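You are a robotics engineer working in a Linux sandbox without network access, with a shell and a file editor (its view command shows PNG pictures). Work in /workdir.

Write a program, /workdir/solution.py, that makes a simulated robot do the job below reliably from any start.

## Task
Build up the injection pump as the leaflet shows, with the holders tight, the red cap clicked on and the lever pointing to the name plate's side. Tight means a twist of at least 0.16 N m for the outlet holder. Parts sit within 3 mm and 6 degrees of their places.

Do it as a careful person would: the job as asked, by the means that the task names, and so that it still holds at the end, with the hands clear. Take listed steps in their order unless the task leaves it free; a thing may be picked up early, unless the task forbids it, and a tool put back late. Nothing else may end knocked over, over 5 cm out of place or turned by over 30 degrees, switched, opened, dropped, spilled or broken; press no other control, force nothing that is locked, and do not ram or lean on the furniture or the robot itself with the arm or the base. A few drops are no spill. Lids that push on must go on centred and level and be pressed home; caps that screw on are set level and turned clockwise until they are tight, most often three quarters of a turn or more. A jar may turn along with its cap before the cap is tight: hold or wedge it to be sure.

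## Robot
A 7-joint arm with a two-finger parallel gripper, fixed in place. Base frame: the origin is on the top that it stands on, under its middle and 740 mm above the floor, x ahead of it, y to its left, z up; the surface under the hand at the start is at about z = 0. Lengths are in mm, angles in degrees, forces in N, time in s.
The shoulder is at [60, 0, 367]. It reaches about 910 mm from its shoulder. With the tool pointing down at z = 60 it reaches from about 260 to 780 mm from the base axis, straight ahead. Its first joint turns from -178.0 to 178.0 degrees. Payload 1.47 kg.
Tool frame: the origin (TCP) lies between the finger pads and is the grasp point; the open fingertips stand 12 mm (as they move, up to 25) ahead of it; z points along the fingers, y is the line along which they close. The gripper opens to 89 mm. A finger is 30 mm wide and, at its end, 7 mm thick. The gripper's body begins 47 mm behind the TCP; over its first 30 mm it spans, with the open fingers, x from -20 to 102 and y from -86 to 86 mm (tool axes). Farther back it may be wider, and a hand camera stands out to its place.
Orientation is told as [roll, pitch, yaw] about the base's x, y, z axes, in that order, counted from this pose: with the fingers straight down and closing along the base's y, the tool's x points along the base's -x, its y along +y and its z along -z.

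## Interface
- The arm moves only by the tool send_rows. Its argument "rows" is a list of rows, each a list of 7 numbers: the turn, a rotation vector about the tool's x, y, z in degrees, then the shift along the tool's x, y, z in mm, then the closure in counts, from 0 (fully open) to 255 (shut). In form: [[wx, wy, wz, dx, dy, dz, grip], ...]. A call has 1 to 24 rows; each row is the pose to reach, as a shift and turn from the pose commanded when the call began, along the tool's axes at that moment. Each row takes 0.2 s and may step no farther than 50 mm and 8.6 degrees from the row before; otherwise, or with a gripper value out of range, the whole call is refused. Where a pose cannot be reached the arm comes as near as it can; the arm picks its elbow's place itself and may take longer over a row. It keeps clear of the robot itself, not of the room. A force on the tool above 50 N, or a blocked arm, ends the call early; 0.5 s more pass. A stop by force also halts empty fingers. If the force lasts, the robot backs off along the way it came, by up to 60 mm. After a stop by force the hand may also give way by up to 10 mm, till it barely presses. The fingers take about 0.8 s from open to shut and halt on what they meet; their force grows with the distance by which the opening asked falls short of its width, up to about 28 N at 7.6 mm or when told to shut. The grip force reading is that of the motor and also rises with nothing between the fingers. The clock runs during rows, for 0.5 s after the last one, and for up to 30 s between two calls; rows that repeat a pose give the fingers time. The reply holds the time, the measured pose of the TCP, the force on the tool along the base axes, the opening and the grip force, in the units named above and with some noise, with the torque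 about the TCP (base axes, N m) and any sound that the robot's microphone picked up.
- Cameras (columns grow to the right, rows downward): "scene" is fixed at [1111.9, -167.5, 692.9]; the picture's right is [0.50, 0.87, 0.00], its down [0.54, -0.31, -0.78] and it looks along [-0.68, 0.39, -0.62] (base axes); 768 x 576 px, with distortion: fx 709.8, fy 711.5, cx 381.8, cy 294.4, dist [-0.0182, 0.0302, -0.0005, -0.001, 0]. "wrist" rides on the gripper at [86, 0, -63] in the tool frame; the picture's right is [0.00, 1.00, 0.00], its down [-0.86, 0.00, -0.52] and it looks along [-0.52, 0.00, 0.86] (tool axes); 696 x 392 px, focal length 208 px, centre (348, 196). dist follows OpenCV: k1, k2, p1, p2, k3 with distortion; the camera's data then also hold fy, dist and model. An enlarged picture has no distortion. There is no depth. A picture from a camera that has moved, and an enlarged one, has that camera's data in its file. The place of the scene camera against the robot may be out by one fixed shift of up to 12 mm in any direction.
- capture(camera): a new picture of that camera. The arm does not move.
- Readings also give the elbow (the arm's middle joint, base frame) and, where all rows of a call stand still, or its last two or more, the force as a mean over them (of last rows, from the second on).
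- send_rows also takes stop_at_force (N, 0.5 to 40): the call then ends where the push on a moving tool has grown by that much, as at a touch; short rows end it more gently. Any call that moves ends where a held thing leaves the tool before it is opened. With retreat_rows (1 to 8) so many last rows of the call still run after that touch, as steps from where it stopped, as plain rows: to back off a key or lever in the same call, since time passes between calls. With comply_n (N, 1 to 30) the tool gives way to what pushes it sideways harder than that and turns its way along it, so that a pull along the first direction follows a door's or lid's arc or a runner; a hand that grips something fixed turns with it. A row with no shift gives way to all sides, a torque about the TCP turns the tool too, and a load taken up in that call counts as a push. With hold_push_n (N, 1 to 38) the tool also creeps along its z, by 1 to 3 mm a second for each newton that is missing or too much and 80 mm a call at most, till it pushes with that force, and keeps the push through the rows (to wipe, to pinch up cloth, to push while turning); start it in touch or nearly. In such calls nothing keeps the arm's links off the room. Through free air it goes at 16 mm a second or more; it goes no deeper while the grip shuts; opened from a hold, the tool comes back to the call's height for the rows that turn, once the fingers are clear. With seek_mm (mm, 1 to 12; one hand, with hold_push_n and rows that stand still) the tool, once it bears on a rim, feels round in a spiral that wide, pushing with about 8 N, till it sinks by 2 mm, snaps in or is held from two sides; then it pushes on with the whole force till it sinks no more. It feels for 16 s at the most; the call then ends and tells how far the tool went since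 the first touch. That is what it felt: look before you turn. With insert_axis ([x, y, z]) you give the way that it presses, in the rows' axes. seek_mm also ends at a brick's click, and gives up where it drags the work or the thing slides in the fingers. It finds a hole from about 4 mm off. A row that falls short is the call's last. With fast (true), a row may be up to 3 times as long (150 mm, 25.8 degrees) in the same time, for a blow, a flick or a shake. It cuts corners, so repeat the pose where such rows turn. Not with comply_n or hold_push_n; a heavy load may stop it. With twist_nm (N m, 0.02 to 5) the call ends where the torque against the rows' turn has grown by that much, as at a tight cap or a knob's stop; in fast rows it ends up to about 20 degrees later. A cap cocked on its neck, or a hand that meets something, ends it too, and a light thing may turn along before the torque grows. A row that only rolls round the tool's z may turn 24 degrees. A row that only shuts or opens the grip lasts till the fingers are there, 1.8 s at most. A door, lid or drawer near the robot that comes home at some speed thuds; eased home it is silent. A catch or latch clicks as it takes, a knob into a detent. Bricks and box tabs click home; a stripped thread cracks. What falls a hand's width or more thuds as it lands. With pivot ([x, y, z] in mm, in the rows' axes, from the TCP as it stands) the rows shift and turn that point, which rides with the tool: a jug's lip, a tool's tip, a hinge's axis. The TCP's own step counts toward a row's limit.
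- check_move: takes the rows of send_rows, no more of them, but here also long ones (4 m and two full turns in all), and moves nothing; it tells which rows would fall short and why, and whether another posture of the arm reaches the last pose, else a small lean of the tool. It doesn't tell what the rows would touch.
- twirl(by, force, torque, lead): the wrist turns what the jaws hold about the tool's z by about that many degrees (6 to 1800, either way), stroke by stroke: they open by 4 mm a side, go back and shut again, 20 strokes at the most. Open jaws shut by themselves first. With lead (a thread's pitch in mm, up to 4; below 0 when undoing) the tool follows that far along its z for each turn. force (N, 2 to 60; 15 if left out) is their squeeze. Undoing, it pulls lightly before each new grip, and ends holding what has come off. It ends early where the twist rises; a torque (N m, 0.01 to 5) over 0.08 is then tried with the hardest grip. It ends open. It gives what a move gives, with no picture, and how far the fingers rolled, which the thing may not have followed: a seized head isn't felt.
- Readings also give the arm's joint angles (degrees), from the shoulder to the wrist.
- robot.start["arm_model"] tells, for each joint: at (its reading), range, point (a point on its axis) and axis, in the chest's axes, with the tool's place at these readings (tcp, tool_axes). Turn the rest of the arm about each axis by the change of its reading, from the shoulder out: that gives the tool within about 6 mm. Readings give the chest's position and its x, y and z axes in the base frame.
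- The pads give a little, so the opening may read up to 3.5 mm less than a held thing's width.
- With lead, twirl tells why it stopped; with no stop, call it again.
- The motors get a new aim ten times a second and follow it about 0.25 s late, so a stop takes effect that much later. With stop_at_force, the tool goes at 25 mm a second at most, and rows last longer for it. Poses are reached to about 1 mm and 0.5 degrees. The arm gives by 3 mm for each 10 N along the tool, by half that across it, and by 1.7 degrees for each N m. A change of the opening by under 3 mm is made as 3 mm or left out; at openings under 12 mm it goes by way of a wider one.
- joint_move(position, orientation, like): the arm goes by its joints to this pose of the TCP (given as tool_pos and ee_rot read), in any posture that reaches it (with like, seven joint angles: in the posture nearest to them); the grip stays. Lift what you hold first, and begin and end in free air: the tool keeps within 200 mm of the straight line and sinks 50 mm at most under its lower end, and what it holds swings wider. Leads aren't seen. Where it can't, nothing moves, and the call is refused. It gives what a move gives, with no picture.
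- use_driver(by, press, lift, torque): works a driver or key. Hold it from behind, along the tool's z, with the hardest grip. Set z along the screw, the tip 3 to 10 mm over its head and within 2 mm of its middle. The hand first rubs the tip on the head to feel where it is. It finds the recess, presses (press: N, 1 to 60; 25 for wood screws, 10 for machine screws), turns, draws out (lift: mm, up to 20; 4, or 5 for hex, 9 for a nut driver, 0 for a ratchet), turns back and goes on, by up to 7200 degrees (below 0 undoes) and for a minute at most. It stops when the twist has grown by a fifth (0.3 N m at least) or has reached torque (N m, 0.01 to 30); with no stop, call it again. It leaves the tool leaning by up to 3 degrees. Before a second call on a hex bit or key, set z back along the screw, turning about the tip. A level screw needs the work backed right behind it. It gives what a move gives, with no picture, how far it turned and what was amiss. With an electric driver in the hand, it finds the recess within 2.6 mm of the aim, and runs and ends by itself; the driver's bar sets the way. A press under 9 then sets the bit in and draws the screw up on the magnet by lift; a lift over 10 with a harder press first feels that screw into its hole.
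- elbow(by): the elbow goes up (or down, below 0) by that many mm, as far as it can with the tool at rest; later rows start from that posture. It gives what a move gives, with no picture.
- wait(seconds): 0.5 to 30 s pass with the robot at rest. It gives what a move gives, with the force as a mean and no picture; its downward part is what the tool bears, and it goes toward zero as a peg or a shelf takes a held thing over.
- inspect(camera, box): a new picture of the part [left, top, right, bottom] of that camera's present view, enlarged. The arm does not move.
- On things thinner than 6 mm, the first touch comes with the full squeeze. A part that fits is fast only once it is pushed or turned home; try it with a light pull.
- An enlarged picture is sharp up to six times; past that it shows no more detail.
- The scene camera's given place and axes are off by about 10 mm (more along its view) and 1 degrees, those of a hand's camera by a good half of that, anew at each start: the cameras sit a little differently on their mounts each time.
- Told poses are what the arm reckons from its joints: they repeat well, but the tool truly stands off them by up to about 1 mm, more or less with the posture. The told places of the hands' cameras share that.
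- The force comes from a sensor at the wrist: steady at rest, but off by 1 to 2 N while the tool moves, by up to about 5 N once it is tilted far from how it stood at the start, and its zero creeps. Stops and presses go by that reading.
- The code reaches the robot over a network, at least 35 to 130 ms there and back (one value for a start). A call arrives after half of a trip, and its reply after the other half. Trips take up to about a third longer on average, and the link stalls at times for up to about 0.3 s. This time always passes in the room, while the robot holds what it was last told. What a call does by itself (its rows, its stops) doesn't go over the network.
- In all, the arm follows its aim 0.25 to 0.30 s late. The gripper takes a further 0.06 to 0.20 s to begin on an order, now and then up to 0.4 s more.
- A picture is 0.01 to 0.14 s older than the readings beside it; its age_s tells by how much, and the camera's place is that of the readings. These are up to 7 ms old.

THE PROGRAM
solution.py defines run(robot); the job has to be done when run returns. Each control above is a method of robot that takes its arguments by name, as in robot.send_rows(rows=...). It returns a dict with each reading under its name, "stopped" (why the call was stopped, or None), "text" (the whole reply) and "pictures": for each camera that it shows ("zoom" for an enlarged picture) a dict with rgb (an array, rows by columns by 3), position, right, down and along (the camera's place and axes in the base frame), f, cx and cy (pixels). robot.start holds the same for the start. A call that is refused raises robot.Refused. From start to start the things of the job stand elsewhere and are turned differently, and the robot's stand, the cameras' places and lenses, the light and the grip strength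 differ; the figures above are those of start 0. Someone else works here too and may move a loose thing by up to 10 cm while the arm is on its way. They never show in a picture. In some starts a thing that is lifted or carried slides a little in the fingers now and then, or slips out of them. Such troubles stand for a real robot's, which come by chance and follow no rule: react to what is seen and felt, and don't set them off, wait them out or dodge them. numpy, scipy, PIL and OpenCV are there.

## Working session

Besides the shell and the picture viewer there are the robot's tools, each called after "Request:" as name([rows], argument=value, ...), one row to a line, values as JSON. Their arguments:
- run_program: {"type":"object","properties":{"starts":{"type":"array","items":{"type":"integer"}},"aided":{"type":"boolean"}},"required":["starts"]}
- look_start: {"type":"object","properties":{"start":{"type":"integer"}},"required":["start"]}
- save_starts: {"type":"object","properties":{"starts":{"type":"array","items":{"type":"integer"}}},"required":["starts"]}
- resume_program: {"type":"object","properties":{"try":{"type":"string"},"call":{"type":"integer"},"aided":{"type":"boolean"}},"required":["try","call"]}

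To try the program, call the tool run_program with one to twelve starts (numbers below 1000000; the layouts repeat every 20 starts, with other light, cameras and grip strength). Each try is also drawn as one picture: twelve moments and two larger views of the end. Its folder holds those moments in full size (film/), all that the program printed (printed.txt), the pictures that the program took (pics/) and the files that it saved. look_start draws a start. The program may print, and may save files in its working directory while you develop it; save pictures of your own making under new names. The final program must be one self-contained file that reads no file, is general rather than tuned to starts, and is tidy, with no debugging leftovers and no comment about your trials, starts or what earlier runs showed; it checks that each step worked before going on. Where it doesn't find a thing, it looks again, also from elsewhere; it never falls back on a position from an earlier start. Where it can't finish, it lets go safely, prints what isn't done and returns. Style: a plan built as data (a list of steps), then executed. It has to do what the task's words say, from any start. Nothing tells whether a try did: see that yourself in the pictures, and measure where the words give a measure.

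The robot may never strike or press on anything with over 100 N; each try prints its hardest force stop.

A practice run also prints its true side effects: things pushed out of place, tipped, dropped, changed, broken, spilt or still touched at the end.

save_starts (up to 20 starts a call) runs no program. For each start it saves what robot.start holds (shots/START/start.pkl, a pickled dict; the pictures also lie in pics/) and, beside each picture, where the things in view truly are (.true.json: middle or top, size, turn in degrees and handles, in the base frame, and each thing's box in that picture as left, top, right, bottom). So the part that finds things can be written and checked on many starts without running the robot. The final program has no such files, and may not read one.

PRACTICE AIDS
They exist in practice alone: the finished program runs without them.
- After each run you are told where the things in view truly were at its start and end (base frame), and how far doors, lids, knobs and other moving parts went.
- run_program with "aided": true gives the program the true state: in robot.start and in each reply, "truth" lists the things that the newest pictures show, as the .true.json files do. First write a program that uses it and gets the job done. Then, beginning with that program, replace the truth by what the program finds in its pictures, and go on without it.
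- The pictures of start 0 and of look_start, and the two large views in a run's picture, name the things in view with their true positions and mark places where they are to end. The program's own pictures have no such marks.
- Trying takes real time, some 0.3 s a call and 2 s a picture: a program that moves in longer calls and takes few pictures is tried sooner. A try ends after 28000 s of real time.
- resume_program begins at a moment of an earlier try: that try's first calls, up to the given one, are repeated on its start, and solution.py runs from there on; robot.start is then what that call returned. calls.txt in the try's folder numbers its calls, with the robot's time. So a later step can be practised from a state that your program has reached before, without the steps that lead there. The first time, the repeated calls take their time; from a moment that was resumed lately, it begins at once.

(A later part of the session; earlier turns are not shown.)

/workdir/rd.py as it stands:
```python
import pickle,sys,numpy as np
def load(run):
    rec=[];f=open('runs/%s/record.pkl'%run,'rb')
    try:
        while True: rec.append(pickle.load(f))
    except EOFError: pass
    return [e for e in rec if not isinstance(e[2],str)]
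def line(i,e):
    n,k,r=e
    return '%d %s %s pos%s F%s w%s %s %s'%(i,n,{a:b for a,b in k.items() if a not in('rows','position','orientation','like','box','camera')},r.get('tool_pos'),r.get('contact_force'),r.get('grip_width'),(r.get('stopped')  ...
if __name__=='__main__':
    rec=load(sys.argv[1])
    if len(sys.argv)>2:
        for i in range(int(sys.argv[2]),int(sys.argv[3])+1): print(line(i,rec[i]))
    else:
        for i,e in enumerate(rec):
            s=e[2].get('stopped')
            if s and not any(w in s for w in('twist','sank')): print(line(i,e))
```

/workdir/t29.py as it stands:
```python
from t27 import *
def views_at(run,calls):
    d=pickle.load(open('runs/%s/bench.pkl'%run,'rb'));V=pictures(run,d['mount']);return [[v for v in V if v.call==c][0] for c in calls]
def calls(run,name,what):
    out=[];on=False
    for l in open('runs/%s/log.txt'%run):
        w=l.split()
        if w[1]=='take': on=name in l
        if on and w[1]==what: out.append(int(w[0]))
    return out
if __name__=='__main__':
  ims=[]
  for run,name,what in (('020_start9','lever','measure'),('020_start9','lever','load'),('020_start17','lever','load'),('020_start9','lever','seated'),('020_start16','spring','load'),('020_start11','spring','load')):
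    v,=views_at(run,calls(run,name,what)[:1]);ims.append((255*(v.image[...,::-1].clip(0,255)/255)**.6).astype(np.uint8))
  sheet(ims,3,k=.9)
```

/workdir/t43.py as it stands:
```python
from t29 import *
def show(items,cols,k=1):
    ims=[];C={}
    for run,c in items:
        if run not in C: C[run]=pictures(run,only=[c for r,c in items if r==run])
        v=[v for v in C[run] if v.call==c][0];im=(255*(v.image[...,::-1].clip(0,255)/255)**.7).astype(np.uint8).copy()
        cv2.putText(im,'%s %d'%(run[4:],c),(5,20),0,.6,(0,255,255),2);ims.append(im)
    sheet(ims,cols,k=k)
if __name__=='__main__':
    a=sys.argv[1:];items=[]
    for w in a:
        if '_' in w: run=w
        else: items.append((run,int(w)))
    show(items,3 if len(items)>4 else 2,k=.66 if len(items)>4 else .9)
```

Request:
run_program(starts=[406,407,408,409,410,411,412,413,414,415,416,417])

```text
start 406: the program ran to its end; ended at 1796 s after 884 calls; force stops 0; side effects: none; picture: runs/041_start406/film.png
truly, at the start (base frame, mm): pumping element middle [642.0, -51.0, 26.0], turned 165.0 degrees; delivery valve middle [601.0, -173.0, 53.0], turned -47.0 degrees; delivery spring middle [564.0, -206.0, 57.0], turned -47.0 degrees; pumping element middle [471.0, -206.0, 26.0], turned 109.0 degrees; delivery valve middle [635.0, -209.0, 53.0], turned -47.0 degrees; delivery spring middle [598.0, -243.0, 57.0], turned -47.0 degrees; pumping element middle [796.0, -109.0, 26.0], turned 49.0 degrees; delivery valve middle [669.0, -246.0, 53.0], turned -47.0 degrees; delivery spring middle [632.0, -280.0, 57.0], turned -47.0 degrees; dipstick middle [563.0, -91.0, 8.0], turned 139.0 degrees; speed lever middle [305.0, -11.0, 8.0], turned -17.0 degrees; outlet holder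 middle [321.0, -245.0, 17.0], turned -153.0 degrees; outlet holder middle [439.0, -328.0, 17.0], turned -180.0 degrees; outlet holder middle [415.0, -88.0, 17.0], turned -170.0 degrees; breather cap middle [354.0, -45.0, 10.0], turned -121.0 degrees; leaflet middle [616.0, 173.0, 133.0], turned -43.0 degrees
truly, at the end (base frame, mm): dipstick middle [356.0, 104.0, 60.0], turned -55.0 degrees; speed lever middle [498.0, -94.0, 79.0], turned -45.0 degrees; outlet holder middle [435.0, 25.0, 133.0], turned -120.0 degrees; outlet holder middle [476.0, -16.0, 133.0], turned -61.0 degrees; outlet holder middle [394.0, 66.0, 133.0], turned -177.0 degrees; breather cap middle [540.0, -52.0, 81.0], turned 110.0 degrees; pump parts block middle [617.0, -226.0, 27.0], turned -47.0 degrees; leaflet middle [616.0, 173.0, 133.0], turned -43.0 degrees
pumping element 3: the arm was stopped on its way: the held thing left the tool; the commanded pose is now the measured one
outlet holder 2: the part did not come up with the hand
lever: the part has shifted in the hand
lever: the arm was stopped on its way: the held thing left the tool; the commanded pose is now the measured one
red cap: the arm was stopped on its way: the held thing left the tool; the commanded pose is now the measured one
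The pump is built up.

start 407: the program ran to its end; ended at 171 s after 115 calls; force stops 0; side effects: none; picture: runs/041_start407/film.png
truly, at the start (base frame, mm): pumping element middle [658.0, 111.0, 26.0], turned -56.0 degrees; delivery valve middle [640.0, 325.0, 53.0], turned 0.0 degrees; delivery spring middle [640.0, 275.0, 57.0], turned 0.0 degrees; pumping element middle [637.0, 171.0, 26.0], turned -105.0 degrees; delivery valve middle [690.0, 325.0, 53.0], turned 0.0 degrees; delivery spring middle [690.0, 275.0, 57.0], turned 0.0 degrees; pumping element middle [736.0, 483.0, 26.0], turned 174.0 degrees; delivery valve middle [740.0, 325.0, 53.0], turned 0.0 degrees; delivery spring middle [740.0, 275.0, 57.0], turned 0.0 degrees; dipstick middle [420.0, 218.0, 8.0], turned -89.0 degrees; speed lever middle [535.0, 85.0, 8.0], turned -149.0 degrees; outlet holder middle [285.0, 230.0, 17.0], turned -38.0 degrees; outlet holder middle [282.0, 135.0, 17.0], turned 32.0 degrees; outlet holder middle [384.0, 142.0, 17.0], turned -111.0 degrees; breather cap middle [493.0, 214.0, 10.0], turned -18.0 degrees
truly, at the end (base frame, mm): pumping element middle [658.0, 111.0, 26.0], turned -56.0 degrees; delivery valve middle [640.0, 325.0, 53.0], turned 0.0 degrees; delivery spring middle [640.0, 275.0, 57.0], turned 0.0 degrees; pumping element middle [637.0, 171.0, 26.0], turned -105.0 degrees; delivery valve middle [690.0, 325.0, 53.0], turned 0.0 degrees; delivery spring middle [690.0, 275.0, 57.0], turned 0.0 degrees; pumping element middle [736.0, 483.0, 26.0], turned 174.0 degrees; delivery valve middle [740.0, 325.0, 53.0], turned 0.0 degrees; delivery spring middle [740.0, 275.0, 57.0], turned 0.0 degrees; dipstick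 middle [420.0, 218.0, 8.0], turned -89.0 degrees; speed lever middle [535.0, 85.0, 8.0], turned -149.0 degrees; outlet holder middle [285.0, 230.0, 17.0], turned -38.0 degrees; outlet holder middle [282.0, 135.0, 17.0], turned 32.0 degrees; outlet holder middle [384.0, 142.0, 17.0], turned -111.0 degrees; breather cap middle [493.0, 214.0, 10.0], turned -18.0 degrees
pumping element 1: the leaflet is nowhere to be seen
pumping element 1: the leaflet is nowhere to be seen
pumping element 1: the leaflet is nowhere to be seen
pumping element 1: the leaflet is nowhere to be seen
pumping element 1: the leaflet is nowhere to be seen
pumping element 1: the leaflet is nowhere to be seen
Not done: pumping element 1, pumping element 2, pumping element 3, delivery valve 1, delivery valve 2, delivery valve 3, delivery spring 1, delivery spring 2, delivery spring 3, outlet holder 1, outlet holder 2, outlet holder 3, lever, red cap, dipstick.

start 408: the program ran to its end; ended at 1277 s after 583 calls; force stops 0; side effects: none; picture: runs/041_start408/film.png
truly, at the start (base frame, mm): pumping element middle [531.0, 327.0, 26.0], turned 155.0 degrees; delivery valve middle [590.0, 275.0, 53.0], turned 0.0 degrees; delivery spring middle [590.0, 225.0, 57.0], turned 0.0 degrees; pumping element middle [727.0, 390.0, 26.0], turned 35.0 degrees; delivery valve middle [640.0, 275.0, 53.0], turned 0.0 degrees; delivery spring middle [640.0, 225.0, 57.0], turned 0.0 degrees; pumping element middle [719.0, 85.0, 26.0], turned -130.0 degrees; delivery valve middle [690.0, 275.0, 53.0], turned 0.0 degrees; delivery spring middle [690.0, 225.0, 57.0], turned 0.0 degrees; dipstick middle [576.0, 151.0, 40.0], turned 54.0 degrees; speed lever middle [521.0, 121.0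, 8.0], turned 9.0 degrees; outlet holder middle [396.0, 156.0, 17.0], turned -17.0 degrees; outlet holder middle [298.0, 193.0, 17.0], turned -110.0 degrees; outlet holder middle [403.0, 12.0, 17.0], turned -135.0 degrees; breather cap middle [332.0, 78.0, 10.0], turned 101.0 degrees; pump nut middle [55.0, 250.0, 90.0], turned 0.0 degrees
truly, at the end (base frame, mm): dipstick middle [228.0, 275.0, 60.0], turned -128.0 degrees; speed lever middle [468.0, 235.0, 79.0], turned 0.0 degrees; outlet holder middle [282.0, 275.0, 133.0], turned -89.0 degrees; outlet holder middle [398.0, 275.0, 133.0], turned -108.0 degrees; outlet holder middle [340.0, 275.0, 133.0], turned -76.0 degrees; breather cap middle [468.0, 295.0, 81.0], turned -139.0 degrees; leaflet middle [384.0, 475.0, 133.0], turned 1.0 degrees; pump parts block middle [640.0, 250.0, 27.0], turned 0.0 degrees; pump nut middle [55.0, 250.0, 90.0], turned 0.0 degrees
The pump is built up.

start 409: the program ran to its end; ended at 1914 s after 978 calls; force stops 0; side effects: none; picture: runs/041_start409/film.png
truly, at the start (base frame, mm): pumping element middle [411.0, -65.0, 26.0], turned 116.0 degrees; delivery valve middle [609.0, -210.0, 53.0], turned -45.0 degrees; delivery spring middle [574.0, -245.0, 57.0], turned -45.0 degrees; pumping element middle [785.0, -174.0, 26.0], turned -83.0 degrees; delivery valve middle [645.0, -245.0, 53.0], turned -45.0 degrees; delivery spring middle [609.0, -280.0, 57.0], turned -45.0 degrees; pumping element middle [514.0, -233.0, 26.0], turned 30.0 degrees; delivery valve middle [680.0, -280.0, 53.0], turned -45.0 degrees; delivery spring middle [645.0, -315.0, 57.0], turned -45.0 degrees; dipstick middle [382.0, -180.0, 8.0], turned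 -17.0 degrees; speed lever middle [436.0, -334.0, 8.0], turned -116.0 degrees; outlet holder middle [312.0, -103.0, 17.0], turned -162.0 degrees; outlet holder middle [264.0, 31.0, 17.0], turned -50.0 degrees; outlet holder middle [412.0, -255.0, 17.0], turned 55.0 degrees; breather cap middle [606.0, -93.0, 10.0], turned -25.0 degrees; pump nut middle [216.0, 209.0, 90.0], turned -45.0 degrees
truly, at the end (base frame, mm): dipstick middle [356.0, 104.0, 60.0], turned 3.0 degrees; speed lever middle [498.0, -94.0, 79.0], turned -44.0 degrees; outlet holder middle [435.0, 25.0, 133.0], turned -135.0 degrees; outlet holder middle [476.0, -16.0, 133.0], turned -104.0 degrees; outlet holder middle [394.0, 66.0, 133.0], turned 48.0 degrees; breather cap middle [540.0, -52.0, 81.0], turned 19.0 degrees; leaflet middle [679.0, 139.0, 133.0], turned -46.0 degrees; pump parts block middle [627.0, -263.0, 27.0], turned -45.0 degrees
pumping element 2: the part did not come up with the hand
pumping element 3: the part did not come up with the hand
pumping element 3: the part is not in the hand
The pump is built up.

start 410: the program ran to its end; ended at 2015 s after 1282 calls; force stops 0; side effects: none; picture: runs/041_start410/film.png
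truly, at the start (base frame, mm): pumping element middle [254.0, 526.0, 26.0], turned -141.0 degrees; delivery valve middle [219.0, 669.0, 53.0], turned 49.0 degrees; delivery spring middle [257.0, 637.0, 57.0], turned 49.0 degrees; pumping element middle [305.0, 346.0, 26.0], turned -101.0 degrees; delivery valve middle [252.0, 707.0, 53.0], turned 49.0 degrees; delivery spring middle [290.0, 675.0, 57.0], turned 49.0 degrees; pumping element middle [141.0, 650.0, 26.0], turned -157.0 degrees; delivery valve middle [284.0, 745.0, 53.0], turned 49.0 degrees; delivery spring middle [322.0, 713.0, 57.0], turned 49.0 degrees; dipstick middle [362.0, 732.0, 8.0], turned 58.0 degrees; speed lever middle [221.0, 431.0, 8.0], turned -50.0 degrees; outlet holder middle [72.0, 366.0, 17.0], turned 64.0 degrees; outlet holder middle [179.0, 305.0, 17.0], turned 111.0 degrees; outlet holder middle [431.0, 526.0, 17.0], turned 39.0 degrees; breather cap middle [-127.0, 326.0, 10.0], turned 150.0 degrees
truly, at the end (base frame, mm): dipstick middle [362.0, 732.0, 8.0], turned 58.0 degrees; speed lever middle [129.0, 533.0, 79.0], turned 46.0 degrees; outlet holder middle [-30.0, 429.0, 133.0], turned -60.0 degrees; outlet holder middle [11.0, 470.0, 133.0], turned -29.0 degrees; outlet holder middle [52.0, 511.0, 133.0], turned 33.0 degrees; breather cap middle [87.0, 575.0, 81.0], turned 30.0 degrees; leaflet middle [-120.0, 685.0, 133.0], turned 54.0 degrees; pump parts block middle [271.0, 691.0, 27.0], turned 49.0 degrees; alternator middle [-316.0, 917.0, 197.0], turned -115.0 degrees
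dipstick: no dipstick is to be seen
dipstick: no dipstick is to be seen
dipstick: no dipstick is to be seen
dipstick: no dipstick is to be seen
dipstick: no dipstick is to be seen
dipstick: no dipstick is to be seen
Not done: dipstick.

start 411: the program ran to its end; ended at 1310 s after 630 calls; force stops 0; side effects: none; picture: runs/041_start411/film.png
truly, at the start (base frame, mm): pumping element middle [205.0, 165.0, 26.0], turned -1.0 degrees; delivery valve middle [518.0, 335.0, 53.0], turned 6.0 degrees; delivery spring middle [523.0, 285.0, 57.0], turned 6.0 degrees; pumping element middle [386.0, 221.0, 26.0], turned -57.0 degrees; delivery valve middle [568.0, 340.0, 53.0], turned 6.0 degrees; delivery spring middle [573.0, 291.0, 57.0], turned 6.0 degrees; pumping element middle [695.0, 320.0, 26.0], turned 178.0 degrees; delivery valve middle [617.0, 346.0, 53.0], turned 6.0 degrees; delivery spring middle [623.0, 296.0, 57.0], turned 6.0 degrees; dipstick middle [557.0, 140.0, 8.0], turned 159.0 degrees; speed lever middle [496.0, 61.0, 8.0], turned 165.0 degrees; outlet holder middle [410.0, 98.0, 17.0], turned 39.0 degrees; outlet holder middle [201.0, 76.0, 17.0], turned 168.0 degrees; outlet holder middle [167.0, 250.0, 17.0], turned 158.0 degrees; breather cap middle [298.0, 195.0, 10.0], turned -1.0 degrees
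truly, at the end (base frame, mm): dipstick middle [178.0, 325.0, 60.0], turned 70.0 degrees; speed lever middle [419.0, 285.0, 79.0], turned 2.0 degrees; outlet holder middle [232.0, 325.0, 133.0], turned 106.0 degrees; outlet holder middle [290.0, 325.0, 133.0], turned -120.0 degrees; outlet holder middle [348.0, 325.0, 133.0], turned -27.0 degrees; breather cap middle [418.0, 345.0, 81.0], turned -90.0 degrees; pump parts block middle [570.0, 316.0, 27.0], turned 6.0 degrees; leaflet middle [432.0, 560.0, 133.0], turned -8.0 degrees
The pump is built up.

start 412: the program ran to its end; ended at 2417 s after 1438 calls; force stops 6, the hardest at 299 N; side effects: none; picture: runs/041_start412/film.png
truly, at the start (base frame, mm): pumping element middle [701.0, 344.0, 26.0], turned -11.0 degrees; delivery valve middle [540.0, 325.0, 53.0], turned 0.0 degrees; delivery spring middle [540.0, 275.0, 57.0], turned 0.0 degrees; pumping element middle [403.0, 172.0, 26.0], turned -121.0 degrees; delivery valve middle [590.0, 325.0, 53.0], turned 0.0 degrees; delivery spring middle [590.0, 275.0, 57.0], turned 0.0 degrees; pumping element middle [622.0, 119.0, 26.0], turned -130.0 degrees; delivery valve middle [640.0, 325.0, 53.0], turned 0.0 degrees; delivery spring middle [640.0, 275.0, 57.0], turned 0.0 degrees; dipstick middle [696.0, 398.0, 8.0], turned 33.0 degrees; speed lever middle [475.0, 193.0, 8.0], turned -5.0 degrees; outlet holder middle [180.0, 92.0, 17.0], turned -49.0 degrees; outlet holder middle [306.0, 112.0, 17.0], turned -31.0 degrees; outlet holder middle [250.0, 201.0, 17.0], turned -155.0 degrees; breather cap middle [478.0, 372.0, 10.0], turned 128.0 degrees; pump parts block middle [590.0, 300.0, 27.0], turned 0.0 degrees
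truly, at the end (base frame, mm): dipstick middle [153.0, 315.0, 55.0], turned -54.0 degrees; speed lever middle [418.0, 285.0, 79.0], turned -1.0 degrees; outlet holder middle [348.0, 325.0, 133.0], turned -29.0 degrees; outlet holder middle [232.0, 325.0, 133.0], turned -89.0 degrees; outlet holder middle [290.0, 325.0, 133.0], turned -87.0 degrees; breather cap middle [418.0, 345.0, 81.0], turned -173.0 degrees; pump nut middle [5.0, 300.0, 90.0], turned 0.0 degrees; pump end plate middle [-55.0, 300.0, 81.0], turned 0.0 degrees; pump nut middle [-115.0, 300.0, 90.0], turned 0.0 degrees; leaflet middle [315.0, 558.0, 133.0], turned 3.0 degrees; leaflet middle [-145.0, 539.0, 133.0], turned 0.0 degrees; scrap tray middle [-315.0, 340.0, 13.0], turned 0.0 degrees
dipstick: no dipstick is to be seen
dipstick: no dipstick is to be seen
dipstick: no dipstick is to be seen
dipstick: no dipstick is to be seen
dipstick: the part is not in the hand
dipstick: the part is not in the hand
Not done: dipstick.

start 413: the program ran to its end; ended at 1529 s after 752 calls; force stops 0; side effects: none; picture: runs/041_start413/film.png
truly, at the start (base frame, mm): pumping element middle [388.0, 46.0, 26.0], turned -118.0 degrees; delivery valve middle [540.0, 275.0, 53.0], turned 0.0 degrees; delivery spring middle [540.0, 225.0, 57.0], turned 0.0 degrees; pumping element middle [488.0, 310.0, 26.0], turned 167.0 degrees; delivery valve middle [590.0, 275.0, 53.0], turned 0.0 degrees; delivery spring middle [590.0, 225.0, 57.0], turned 0.0 degrees; pumping element middle [646.0, 460.0, 26.0], turned -46.0 degrees; delivery valve middle [640.0, 275.0, 53.0], turned 0.0 degrees; delivery spring middle [640.0, 225.0, 57.0], turned 0.0 degrees; dipstick middle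 [709.0, 329.0, 8.0], turned -176.0 degrees; speed lever middle [309.0, 94.0, 8.0], turned 174.0 degrees; outlet holder middle [408.0, 148.0, 17.0], turned -153.0 degrees; outlet holder middle [239.0, 91.0, 17.0], turned -85.0 degrees; outlet holder middle [562.0, 78.0, 17.0], turned -162.0 degrees; breather cap middle [353.0, 351.0, 10.0], turned 177.0 degrees
truly, at the end (base frame, mm): dipstick middle [178.0, 275.0, 60.0], turned 58.0 degrees; speed lever middle [418.0, 235.0, 79.0], turned -2.0 degrees; outlet holder middle [348.0, 275.0, 133.0], turned -28.0 degrees; outlet holder middle [290.0, 275.0, 133.0], turned 2.0 degrees; outlet holder middle [232.0, 275.0, 133.0], turned 107.0 degrees; breather cap middle [418.0, 295.0, 81.0], turned 132.0 degrees; leaflet middle [373.0, 514.0, 133.0], turned 6.0 degrees; pump parts block middle [590.0, 250.0, 27.0], turned 0.0 degrees; pump nut middle [5.0, 250.0, 90.0], turned 0.0 degrees
pumping element 2: the part did not come up with the hand
outlet holder 1: the arm was stopped on its way: the held thing left the tool; the commanded pose is now the measured one
outlet holder 3: the part did not come up with the hand
The pump is built up.

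start 414: the program ran to its end; ended at 1270 s after 582 calls; force stops 0; side effects: none; picture: runs/041_start414/film.png
truly, at the start (base frame, mm): pumping element middle [498.0, 219.0, 26.0], turned -65.0 degrees; delivery valve middle [616.0, 342.0, 53.0], turned -5.0 degrees; delivery spring middle [612.0, 292.0, 57.0], turned -5.0 degrees; pumping element middle [778.0, 293.0, 26.0], turned -96.0 degrees; delivery valve middle [666.0, 337.0, 53.0], turned -5.0 degrees; delivery spring middle [661.0, 287.0, 57.0], turned -5.0 degrees; pumping element middle [678.0, 56.0, 26.0], turned -62.0 degrees; delivery valve middle [716.0, 333.0, 53.0], turned -5.0 degrees; delivery spring middle [711.0, 283.0, 57.0], turned -5.0 degrees; dipstick middle [588.0, 206.0, 8.0], turned -82.0 degrees; speed lever middle [343.0, 227.0, 8.0], turned -115.0 degrees; outlet holder middle [481.0, 128.0, 17.0], turned -88.0 degrees; outlet holder middle [317.0, 154.0, 17.0], turned -18.0 degrees; outlet holder middle [596.0, 39.0, 17.0], turned 83.0 degrees; breather cap middle [437.0, 212.0, 10.0], turned 132.0 degrees; pump parts block middle [664.0, 312.0, 27.0], turned -5.0 degrees
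truly, at the end (base frame, mm): dipstick middle [278.0, 325.0, 60.0], turned 153.0 degrees; speed lever middle [518.0, 285.0, 79.0], turned 0.0 degrees; outlet holder middle [332.0, 325.0, 133.0], turned -81.0 degrees; outlet holder middle [448.0, 325.0, 133.0], turned -60.0 degrees; outlet holder middle [390.0, 325.0, 133.0], turned -119.0 degrees; breather cap middle [518.0, 345.0, 81.0], turned -80.0 degrees; pump parts block middle [664.0, 312.0, 27.0], turned -5.0 degrees; leaflet middle [424.0, 561.0, 133.0], turned -4.0 degrees; pump nut middle [105.0, 300.0, 90.0], turned 0.0 degrees
The pump is built up.

start 415: the program ran to its end; ended at 1279 s after 577 calls; force stops 0; side effects: none; picture: runs/041_start415/film.png
truly, at the start (base frame, mm): pumping element middle [242.0, -451.0, 26.0], turned -126.0 degrees; delivery valve middle [325.0, -590.0, 53.0], turned -90.0 degrees; delivery spring middle [275.0, -590.0, 57.0], turned -90.0 degrees; pumping element middle [288.0, -531.0, 26.0], turned -100.0 degrees; delivery valve middle [325.0, -640.0, 53.0], turned -90.0 degrees; delivery spring middle [275.0, -640.0, 57.0], turned -90.0 degrees; pumping element middle [471.0, -723.0, 26.0], turned 85.0 degrees; delivery valve middle [325.0, -690.0, 53.0], turned -90.0 degrees; delivery spring middle [275.0, -690.0, 57.0], turned -90.0 degrees; dipstick middle [161.0, -702.0, 8.0], turned -115.0 degrees; speed lever middle [161.0, -629.0, 8.0], turned 5.0 degrees; outlet holder middle [224.0, -241.0, 17.0], turned -138.0 degrees; outlet holder middle [152.0, -249.0, 17.0], turned 36.0 degrees; outlet holder middle [169.0, -393.0, 17.0], turned 132.0 degrees; breather cap middle [110.0, -562.0, 10.0], turned 7.0 degrees
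truly, at the end (base frame, mm): dipstick middle [325.0, -228.0, 60.0], turned -19.0 degrees; speed lever middle [285.0, -468.0, 79.0], turned -90.0 degrees; outlet holder middle [325.0, -340.0, 133.0], turned -161.0 degrees; outlet holder middle [325.0, -398.0, 133.0], turned -156.0 degrees; outlet holder middle [325.0, -282.0, 133.0], turned 167.0 degrees; breather cap middle [345.0, -468.0, 81.0], turned -53.0 degrees; leaflet middle [549.0, -449.0, 133.0], turned -86.0 degrees; pump parts block middle [300.0, -640.0, 27.0], turned -90.0 degrees; pump nut middle [300.0, -55.0, 90.0], turned -90.0 degrees
The pump is built up.

start 416: the program ran to its end; ended at 1344 s after 605 calls; force stops 0; side effects: none; picture: runs/041_start416/film.png
truly, at the start (base frame, mm): pumping element middle [698.0, 313.0, 26.0], turned 73.0 degrees; delivery valve middle [540.0, 325.0, 53.0], turned 0.0 degrees; delivery spring middle [540.0, 275.0, 57.0], turned 0.0 degrees; pumping element middle [502.0, 425.0, 26.0], turned 154.0 degrees; delivery valve middle [590.0, 325.0, 53.0], turned 0.0 degrees; delivery spring middle [590.0, 275.0, 57.0], turned 0.0 degrees; pumping element middle [295.0, 415.0, 26.0], turned 167.0 degrees; delivery valve middle [640.0, 325.0, 53.0], turned 0.0 degrees; delivery spring middle [640.0, 275.0, 57.0], turned 0.0 degrees; dipstick middle [656.0, 455.0, 8.0], turned -124.0 degrees; speed lever middle [434.0, 92.0, 8.0], turned -82.0 degrees; outlet holder middle [242.0, 72.0, 17.0], turned -27.0 degrees; outlet holder middle [303.0, 194.0, 17.0], turned 117.0 degrees; outlet holder middle [516.0, 45.0, 17.0], turned 179.0 degrees; breather cap middle [378.0, 215.0, 10.0], turned -34.0 degrees
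truly, at the end (base frame, mm): dipstick middle [178.0, 325.0, 60.0], turned 70.0 degrees; speed lever middle [419.0, 285.0, 79.0], turned 3.0 degrees; outlet holder middle [348.0, 325.0, 133.0], turned -43.0 degrees; outlet holder middle [290.0, 325.0, 133.0], turned -70.0 degrees; outlet holder middle [232.0, 325.0, 133.0], turned -97.0 degrees; breather cap middle [418.0, 345.0, 81.0], turned 129.0 degrees; pump parts block middle [590.0, 300.0, 27.0], turned 0.0 degrees; leaflet middle [374.0, 588.0, 133.0], turned -3.0 degrees
The pump is built up.

start 417: the program ran to its end; ended at 1338 s after 606 calls; force stops 0; side effects: none; picture: runs/041_start417/film.png
truly, at the start (base frame, mm): pumping element middle [622.0, 150.0, 26.0], turned 159.0 degrees; delivery valve middle [590.0, 325.0, 53.0], turned 0.0 degrees; delivery spring middle [590.0, 275.0, 57.0], turned 0.0 degrees; pumping element middle [700.0, 498.0, 26.0], turned -159.0 degrees; delivery valve middle [640.0, 325.0, 53.0], turned 0.0 degrees; delivery spring middle [640.0, 275.0, 57.0], turned 0.0 degrees; pumping element middle [611.0, 47.0, 26.0], turned -34.0 degrees; delivery valve middle [690.0, 325.0, 53.0], turned 0.0 degrees; delivery spring middle [690.0, 275.0, 57.0], turned 0.0 degrees; dipstick middle [769.0, 259.0, 8.0], turned -109.0 degrees; speed lever middle [321.0, 52.0, 8.0], turned -113.0 degrees; outlet holder middle [415.0, 192.0, 17.0], turned -147.0 degrees; outlet holder middle [520.0, 183.0, 17.0], turned 55.0 degrees; outlet holder middle [177.0, 224.0, 17.0], turned 13.0 degrees; breather cap middle [235.0, 168.0, 10.0], turned -88.0 degrees
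truly, at the end (base frame, mm): dipstick middle [228.0, 325.0, 60.0], turned 72.0 degrees; speed lever middle [468.0, 285.0, 79.0], turned 1.0 degrees; outlet holder middle [282.0, 325.0, 133.0], turned -84.0 degrees; outlet holder middle [340.0, 325.0, 133.0], turned -72.0 degrees; outlet holder middle [398.0, 325.0, 133.0], turned -54.0 degrees; breather cap middle [468.0, 345.0, 81.0], turned 1.0 degrees; pump parts block middle [640.0, 300.0, 27.0], turned 0.0 degrees; leaflet middle [349.0, 552.0, 133.0], turned 5.0 degrees; pump nut middle [55.0, 300.0, 90.0], turned 0.0 degrees
The pump is built up.
```

```bash
cd /workdir; cat /tmp/bash_jobs.1000/53d02e6aaece/stdout | cut -c1-60 | paste - - - ; python rd.py 041_start412 | cut -c1-230; grep -n -E "dipstick|TROUBLE|mark|drag" runs/041_start412/log.txt | cut -c1-170 | tail -50
```

```text
pumping element 1262 1.0	   rest 0 free 6984 direct 5.3 20.8	   rest 1 free 9624 relay 6.9 to 83 88.8
   rest 2 free 419 direct 7.1 13.6	delivery valve 608 0.3	   rest 0 free 186 direct 5.9 5.1
   rest 1 free 394 direct 4.5 5.8	   rest 2 free 366 relay 4.6 to 90 10.6	   rest 3 free 3144 direct 3.7 3.8
   rest 4 free 4608 relay 7.9 to 90 27.0	delivery spring 1088 0.5	   rest 0 free 3144 direct 2.8 0.9
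   rest 1 free 107 direct 5.1 4.0	outlet holder 1015 0.7	   rest 0 free 2371 direct 6.2 7.1
   rest 1 free 1733 direct 6.4 7.7	   rest 2 free 1224 direct 5.9 1.0	red cap 936 0.4
   rest 0 free 2280 direct 3.5 1.9	   rest 1 free 2472 relay 8.2 to 90 44.1	   rest 2 free 490 direct 5.4 7.5
lever 4864 3.2	   rest 0 free 338 direct 4.3 0.7	   rest 1 free 446 relay 12.8 to 90 268.0
   rest 2 free 63 direct 10.9 0.8	   rest 3 free 63 relay 8.6 to 90 150.9	dipstick 1569 1.1
   rest 0 free 932 direct 7.1 15.6	   rest 1 free 10320 direct 3.2 7.0	   rest 2 free 10296 relay 5.5 to 94 104.2
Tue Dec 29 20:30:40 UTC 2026		
175 send_rows {'stop_at_force': 8.0, 'comply_n': 2} pos[340.8, 324.4, 157.6] F[0.0, -0.4, -0.9] w22.8 stopped in row 13: the force on the tool changed by as much as was asked; the commanded pose now lies on the r 
201 send_rows {'stop_at_force': 8.0, 'comply_n': 2} pos[231.7, 324.0, 157.1] F[-0.5, -0.5, -0.4] w22.8 stopped in row 6: the force on the tool changed by as much as was asked; the commanded pose now lies on the ro 
326 send_rows {'stop_at_force': 8.0, 'comply_n': 2} pos[348.0, 324.6, 173.1] F[-0.5, -0.4, 0.0] w16.1 stopped in row 6: the force on the tool changed by as much as was asked; the commanded pose now lies on the ro 
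357 send_rows {'stop_at_force': 8.0, 'comply_n': 2} pos[231.8, 311.0, 126.4] F[1.5, 1.8, -4.1] w33.6 stopped in row 24: the force on the tool changed by as much as was asked; the commanded pose now lies on the r 
444 send_rows {'stop_at_force': 8.0, 'comply_n': 2} pos[360.1, 316.9, 138.7] F[-0.1, 1.6, -2.6] w33.6 stopped in row 24: the force on the tool changed by as much as was asked; the commanded pose now lies on the r 
511 send_rows {'stop_at_force': 8.0, 'comply_n': 2} pos[418.3, 343.5, 108.0] F[-0.9, 0.0, 0.5] w28.8 stopped in row 7: the force on the tool changed by as much as was asked; the commanded pose now lies on the ro 
1333 send_rows {} pos[118.0, 305.1, 80.4] F[-8.5, -1.2, -4.0] w2.9 stopped in row 1: the force on the tool passed its limit at 299 N (the readings are from after the stop); the  
1334 send_rows {} pos[114.3, 300.7, 75.3] F[-18.9, 0.4, -0.2] w16.8 stopped in row 1: the force on the tool passed its limit at 152 N (the readings are from after the stop); the  
1335 send_rows {} pos[117.5, 304.0, 80.6] F[2.9, -2.8, -6.0] w16.8 stopped in row 1: the force on the tool passed its limit at 210 N (the readings are from after the stop); the  
1436 send_rows {} pos[108.2, 314.9, 80.5] F[-12.1, 2.7, 1.5] w3.1 stopped in row 1: the force on the tool passed its limit at 260 N (the readings are from after the stop); the  
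1437 send_rows {} pos[112.7, 292.3, 72.1] F[-17.3, -28.3, -12.2] w3.1 stopped in row 1: the force on the tool passed its limit at 112 N (the readings are from after the stop); the  
1438 send_rows {} pos[115.9, 303.3, 75.8] F[0.5, 0.8, 0.1] w3.1 stopped in row 1: the force on the tool passed its limit at 109 N (the readings are from after the stop); the  
8:  79 examine dipstick [695. 397.   8.] 94 -> ('dipstick', '94', array([-0.2,  0. ,  0. ]))
189: 534 == dipstick t=1198
190: 534 take dipstick [695. 397.   8.] RELAY cost 6.6 tilt 10/93 w64
196: 555 examine dipstick [469.  84.   8.] 94 -> ('dipstick', '94', array([ 0.8, -2.2, -0.3]))
197: 555 take dipstick [470.  81.   8.] direct cost 7.6 tilt 49/45 w13
220: 605 == dipstick t=1328
221: 605 TROUBLE no dipstick is to be seen
234: 638 examine dipstick [548. 363.  86.] 0 -> None
237: 764 mark [662. -92.  10.] None
238: 767 mark [575. -92.  10.] None
239: 770 mark [423. -92.  10.] None
240: 770 == dipstick t=1515
241: 770 TROUBLE no dipstick is to be seen
247: 791 mark [642. -94.   9.] None
248: 794 mark [522. -92.   9.] None
249: 797 mark [423. -92.   9.] None
250: 800 mark [360. -92.   9.] None
251: 803 mark [472. -97.  10.] None
254: 928 mark [564. -92.  10.] None
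255: 931 mark [599. -92.  10.] None
256: 934 mark [668. -92.  10.] None
257: 937 mark [466. -92.  10.] None
258: 937 == dipstick t=1743
259: 937 TROUBLE no dipstick is to be seen
264: 955 mark [540. -92.   9.] None
265: 958 mark [434. -92.   9.] None
266: 961 mark [597. -92.   9.] None
267: 964 mark [481. -97.  10.] None
268: 967 mark [642. -97.  10.] None
271:1026 == dipstick t=1873
272:1026 take dipstick [136. 306.  40.] direct cost 3.4 tilt 1/0 w13
277:1096 take dipstick [137. 309.  40.] direct cost 3.6 tilt 1/0 w13
282:1233 mark [113. 331.  10.] None
283:1239 mark [567. -92.  10.] None
284:1242 mark [663. -92.  10.] None
285:1242 TROUBLE no dipstick is to be seen
289:1257 mark [527. -91.   9.] None
290:1260 mark [596. -92.   9.] None
291:1263 mark [642. -96.  10.] None
294:1322 == dipstick t=2270
295:1322 take dipstick [136. 306.  40.] direct cost 3.4 tilt 1/0 w13
298:1333 TROUBLE the part is not in the hand
313:1422 == dipstick t=2391
314:1422 take dipstick [136. 308.  40.] direct cost 3.4 tilt 0/0 w13
317:1436 TROUBLE the part is not in the hand
```

```bash
cd /workdir && cat runs/041_start407/log.txt | head -14; grep -E "dipstick|mark" runs/041_start410/log.txt | cut -c1-170 | head -30
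```

```text
  11 pump 0.60
  18 pump 0.66
  23 pump 0.54
  29 pump 0.51
  34 pump 0.53
  39 pump 0.58
  45 pump 0.60
  50 pump 0.59
  55 pump 0.65
  60 pump 0.61
  64 leaflet 0.21
  67 leaflet 0.23
  70 leaflet 0.23
  70 TROUBLE the leaflet is nowhere to be seen
 593 == dipstick t=1225
 593 TROUBLE no dipstick is to be seen
 747 == dipstick t=1390
 747 TROUBLE no dipstick is to be seen
 872 == dipstick t=1530
 872 TROUBLE no dipstick is to be seen
1001 mark [340. 214.  10.] None
1004 mark [418. 291.  10.] None
1004 == dipstick t=1686
1004 TROUBLE no dipstick is to be seen
1131 mark [134. 952.  10.] None
1134 mark [482. 358.  10.] None
1137 mark [315. 183.  10.] None
1140 mark [446. 321.  10.] None
1143 mark [548. 424.  10.] None
1146 mark [282. 151.  10.] None
1149 mark [510. 385.  10.] None
1149 == dipstick t=1866
1149 TROUBLE no dipstick is to be seen
1279 == dipstick t=2015
1279 TROUBLE no dipstick is to be seen
```

```bash
cd /workdir && sed -n 189,236p runs/041_start412/log.txt | cut -c1-150; sed -n 271,300p runs/041_start412/log.txt | cut -c1-150;  python rd.py 041_start412 1322 1336 | cut -c1-170; python t43.py 041_start412 555 559 572 575 577 580 1026 1030 1326
```

```text
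 534 == dipstick t=1198
 534 take dipstick [695. 397.   8.] RELAY cost 6.6 tilt 10/93 w64
 538 measure 0.79 [-0.29 -0.1   0.39 -0.11  0.1  -0.01]
 541 grip 64.4 64.1 [-0.18 -0.05  0.4   0.15 -0.08 -0.08]
 542 bring 1.0 tilt 5 [ 15.  18.  -2. 139. -10.  25. -67.]
 545 load [0.71 0.71] [ 0.22  0.8  -0.15  0.4  -0.03 -0.04]
 550 lower  [0.45 0.33 0.47] [-1.2, -0.2, 0.8]
 555 examine dipstick [469.  84.   8.] 94 -> ('dipstick', '94', array([ 0.8, -2.2, -0.3]))
 555 take dipstick [470.  81.   8.] direct cost 7.6 tilt 49/45 w13
 559 measure 0.80 [-0.77  0.65  0.53 -0.15  0.41 -0.01]
 563 grip 13 12.7 [ 0.05 -0.02 -0.03 -0.11  0.19  0.27]
 564 bring 2.7 tilt 45 [ 92.  15.   3. 133. -40.  68. -27.]
 569 load [0.68 0.68] [-0.34  0.3   0.06  0.37  0.5  -0.23]
 570 pump 0.62 [ 0.75 -0.55 -0.01 -0.01 -0.01 -0.04]
 572 lower  [ 0.06 -0.06 -0.22] [-2.0, -2.8, 0.7]
 576 pump 0.59 [ 0.75 -0.35  0.06 -0.01 -0.02 -0.06]
 577 seated 0.52 [-0.04  0.13  1.91 -0.02  0.46  0.  ] e 0.81 c 0.64 slant 49
 580 pump 0.83 [ 0.51 -0.32 -0.59 -0.01  0.01 -0.14]
 581 seated 0.20 [-3.64 -1.95 -2.69 -3.34  7.37  0.17] e 0.69 c 0.51 slant 30
 584 pump 0.49 [ 0.56 -0.22 -0.64 -0.01  0.   -0.07]
 585 seated 0.22 [-2.38 -0.26 -0.88 -0.28  5.19  0.03] e 0.68 c 0.54 slant 30
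 588 pump 0.84 [ 0.15  0.02 -0.58  0.    0.01 -0.08]
 589 seated 0.73 [-0.13  0.07 -7.17  0.13  0.1   0.  ] e 0.58 c 0.85 slant 30
 592 pump 0.76 [-0.15 -0.11 -0.62  0.    0.03 -0.01]
 593 seated 0.74 [-0.05  0.2  -7.12  0.2   0.1   0.  ] e 0.60 c 0.84 slant 30
 596 pump 0.75 [-0.1  -0.05 -0.32  0.    0.03  0.  ]
 597 seated 0.74 [-0.03  0.19 -7.02  0.26  0.1   0.  ] e 0.61 c 0.85 slant 30
 600 pump 0.63 [-0.37  0.32 -0.53  0.    0.01 -0.07]
 601 seated 0.89 [-0.1  -0.08  0.8  -0.29  1.17 -0.39] e 0.71 c 0.84 slant 30
 604 pump 0.66 [-0.39  0.16 -0.6   0.    0.02 -0.03]
 605 seated 0.93 [ 0.06  0.51  0.24  0.37 -0.01 -0.  ] e 0.93 c 0.78 slant 30
 605 == dipstick t=1328
 605 TROUBLE no dipstick is to be seen
 608 pump 0.67 [ 0.26 -0.35 -0.1  -0.   -0.    0.  ]
 609 seated 0.33 [ 0.18  1.14 -2.34  2.54 -1.77  0.05] e 0.81 c 0.66 slant 30
 612 pump 0.81 [-0.07  0.12 -0.82  0.01  0.02 -0.03]
 613 seated 0.81 [-0.2   0.21 -7.11  0.24  0.17  0.  ] e 0.70 c 0.85 slant 30
 616 pump 0.74 [-0.16 -0.08 -0.4   0.01  0.01  0.02]
 617 seated 0.83 [-0.1   0.3  -7.29  0.25  0.15  0.  ] e 0.69 c 0.85 slant 30
 620 pump 0.73 [ 0.08  0.06 -0.29  0.01  0.    0.06]
 621 seated 0.73 [-0.03  0.14 -7.04  0.3   0.09  0.  ] e 0.60 c 0.85 slant 30
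 624 pump 0.59 [-0.34  0.47 -0.29  0.01 -0.   -0.02]
 625 seated 0.86 [-0.18 -0.1   0.45 -0.31  1.32 -0.46] e 0.70 c 0.84 slant 30
 628 pump 0.64 [-0.11  0.41 -0.3   0.02  0.    0.05]
 629 seated 0.92 [ 0.07  0.45 -0.05  0.4  -0.04 -0.  ] e 0.93 c 0.79 slant 30
 638 examine dipstick [548. 363.  86.] 0 -> None
 643 leaflet 0.95
 647 block 1.42 0.61
1026 == dipstick t=1873
1026 take dipstick [136. 306.  40.] direct cost 3.4 tilt 1/0 w13
1031 measure 0.13 [ 3.05  3.18 -0.13  0.12 -0.01  3.99]
1037 examine pumping element [166. 279.  26.] 0 -> ('lever', '90', array([ 28.4, -18.8, -17.3]))
1041 leaflet 0.90
1045 block 1.41 0.61
1096 take dipstick [137. 309.  40.] direct cost 3.6 tilt 1/0 w13
1101 measure 0.21 [-3.39 -0.83 -0.03  0.06 -0.04  1.99]
1107 examine pumping element [167. 279.  26.] 0 -> ('lever', '90', array([ 26.5, -19.2, -17.3]))
1111 leaflet 0.90
1115 block 1.42 0.71
1233 mark [113. 331.  10.] None
1239 mark [567. -92.  10.] None
1242 mark [663. -92.  10.] None
1242 TROUBLE no dipstick is to be seen
1248 examine lever [699. -91.   9.] 90 -> ('delivery valve', '124', array([  0. , -22. ,   3.3]))
1251 examine lever [527. -91.   9.] 90 -> None
1254 examine lever [596. -92.   9.] 90 -> None
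1257 mark [527. -91.   9.] None
1260 mark [596. -92.   9.] None
1263 mark [642. -96.  10.] None
1267 leaflet 0.89
1271 block 1.42 0.75
1322 == dipstick t=2270
1322 take dipstick [136. 306.  40.] direct cost 3.4 tilt 1/0 w13
1327 measure 0.16 [-4.02  2.11 -0.04 -0.14  0.03 -1.99]
1333 grip 13 2.9 [-6.19  0.7   2.06 -1.04 -0.86  0.19]
1333 TROUBLE the part is not in the hand
1340 pump 0.86 [ 0.57 -0.3  -0.38 -0.   -0.01 -0.07]
1341 seated 0.08 [-0.21 -0.19 -3.02 -0.26  0.11 -0.  ] e 0.04 c 0.04 slant 30
1322 inspect {} posNone FNone wNone  
1323 send_rows {} pos[193.1, 389.0, 353.1] F[-0.5, 0.8, -0.4] w23.5  
1324 joint_move {} pos[168.8, 360.7, 240.7] F[-0.9, 0.4, -0.2] w23.5  
1325 joint_move {} pos[124.1, 304.7, 147.8] F[-0.6, -0.1, -0.1] w23.5  
1326 wait {'seconds': 0.5} pos[124.4, 305.0, 148.0] F[-0.9, 0.0, -0.1] w23.5  
1327 inspect {} posNone FNone wNone  
1328 send_rows {'stop_at_force': 10} pos[124.3, 305.5, 86.3] F[-0.9, 0.3, 0.1] w23.5  
1329 send_rows {'stop_at_force': 10} pos[123.8, 306.3, 78.6] F[-1.2, 0.1, -0.1] w23.5  
1330 send_rows {} pos[123.7, 306.3, 77.6] F[-1.0, 0.2, -0.2] w23.5  
1331 send_rows {} pos[124.1, 304.8, 78.2] F[-0.9, 0.2, -0.1] w23.5  
1332 send_rows {} pos[124.7, 306.1, 78.0] F[-0.9, 0.0, 0.0] w23.5  
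1333 send_rows {} pos[118.0, 305.1, 80.4] F[-8.5, -1.2, -4.0] w2.9 stopped in row 1: the force on the tool passed its limit at 299 N (the readings are from after the stop
1334 send_rows {} pos[114.3, 300.7, 75.3] F[-18.9, 0.4, -0.2] w16.8 stopped in row 1: the force on the tool passed its limit at 152 N (the readings are from after the sto
1335 send_rows {} pos[117.5, 304.0, 80.6] F[2.9, -2.8, -6.0] w16.8 stopped in row 1: the force on the tool passed its limit at 210 N (the readings are from after the stop
1336 joint_move {} pos[117.5, 304.2, 130.6] F[-0.8, 0.4, 0.0] w18.7  Traceback (most recent call last):
  File "/workdir/t43.py", line 14, in <module>
    show(items,3 if len(items)>4 else 2,k=.66 if len(items)>4 else .9)
    ~~~~^^^^^^^^^^^^^^^^^^^^^^^^^^^^^^^^^^^^^^^^^^^^^^^^^^^^^^^^^^^^^^
  File "/workdir/t43.py", line 6, in show
    v=[v for v in C[run] if v.call==c][0];im=(255*(v.image[...,::-1].clip(0,255)/255)**.7).astype(np.uint8).copy()
      ~~~~~~~~~~~~~~~~~~~~~~~~~~~~~~~~^^^
IndexError: list index out of range
```

```bash
cd /workdir && python t43.py 041_start412 569 577 581 585 609 1031 1327; python rd.py 041_start412 570 578 | cut -c1-170
```

```text
570 inspect {} posNone FNone wNone  
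571 send_rows {'stop_at_force': 8.0} pos[158.4, 335.4, 135.2] F[-2.0, -2.8, 0.5] w12.7  
572 send_rows {'stop_at_force': 8.0, 'comply_n': 2} pos[158.2, 335.8, 102.0] F[-2.0, -2.8, 0.7] w12.7  
573 send_rows {} pos[158.2, 335.8, 101.9] F[-1.9, -2.8, 0.8] w23.5  
574 send_rows {} pos[158.5, 336.5, 162.4] F[-2.0, -2.7, 0.5] w23.5  
575 wait {'seconds': 0.5} pos[158.5, 336.6, 162.2] F[-2.0, -2.7, 0.5] w23.5  
576 inspect {} posNone FNone wNone  
577 inspect {} posNone FNone wNone  
578 joint_move {} pos[176.6, 302.4, 217.2] F[0.3, 0.5, -1.0] w23.5  
```

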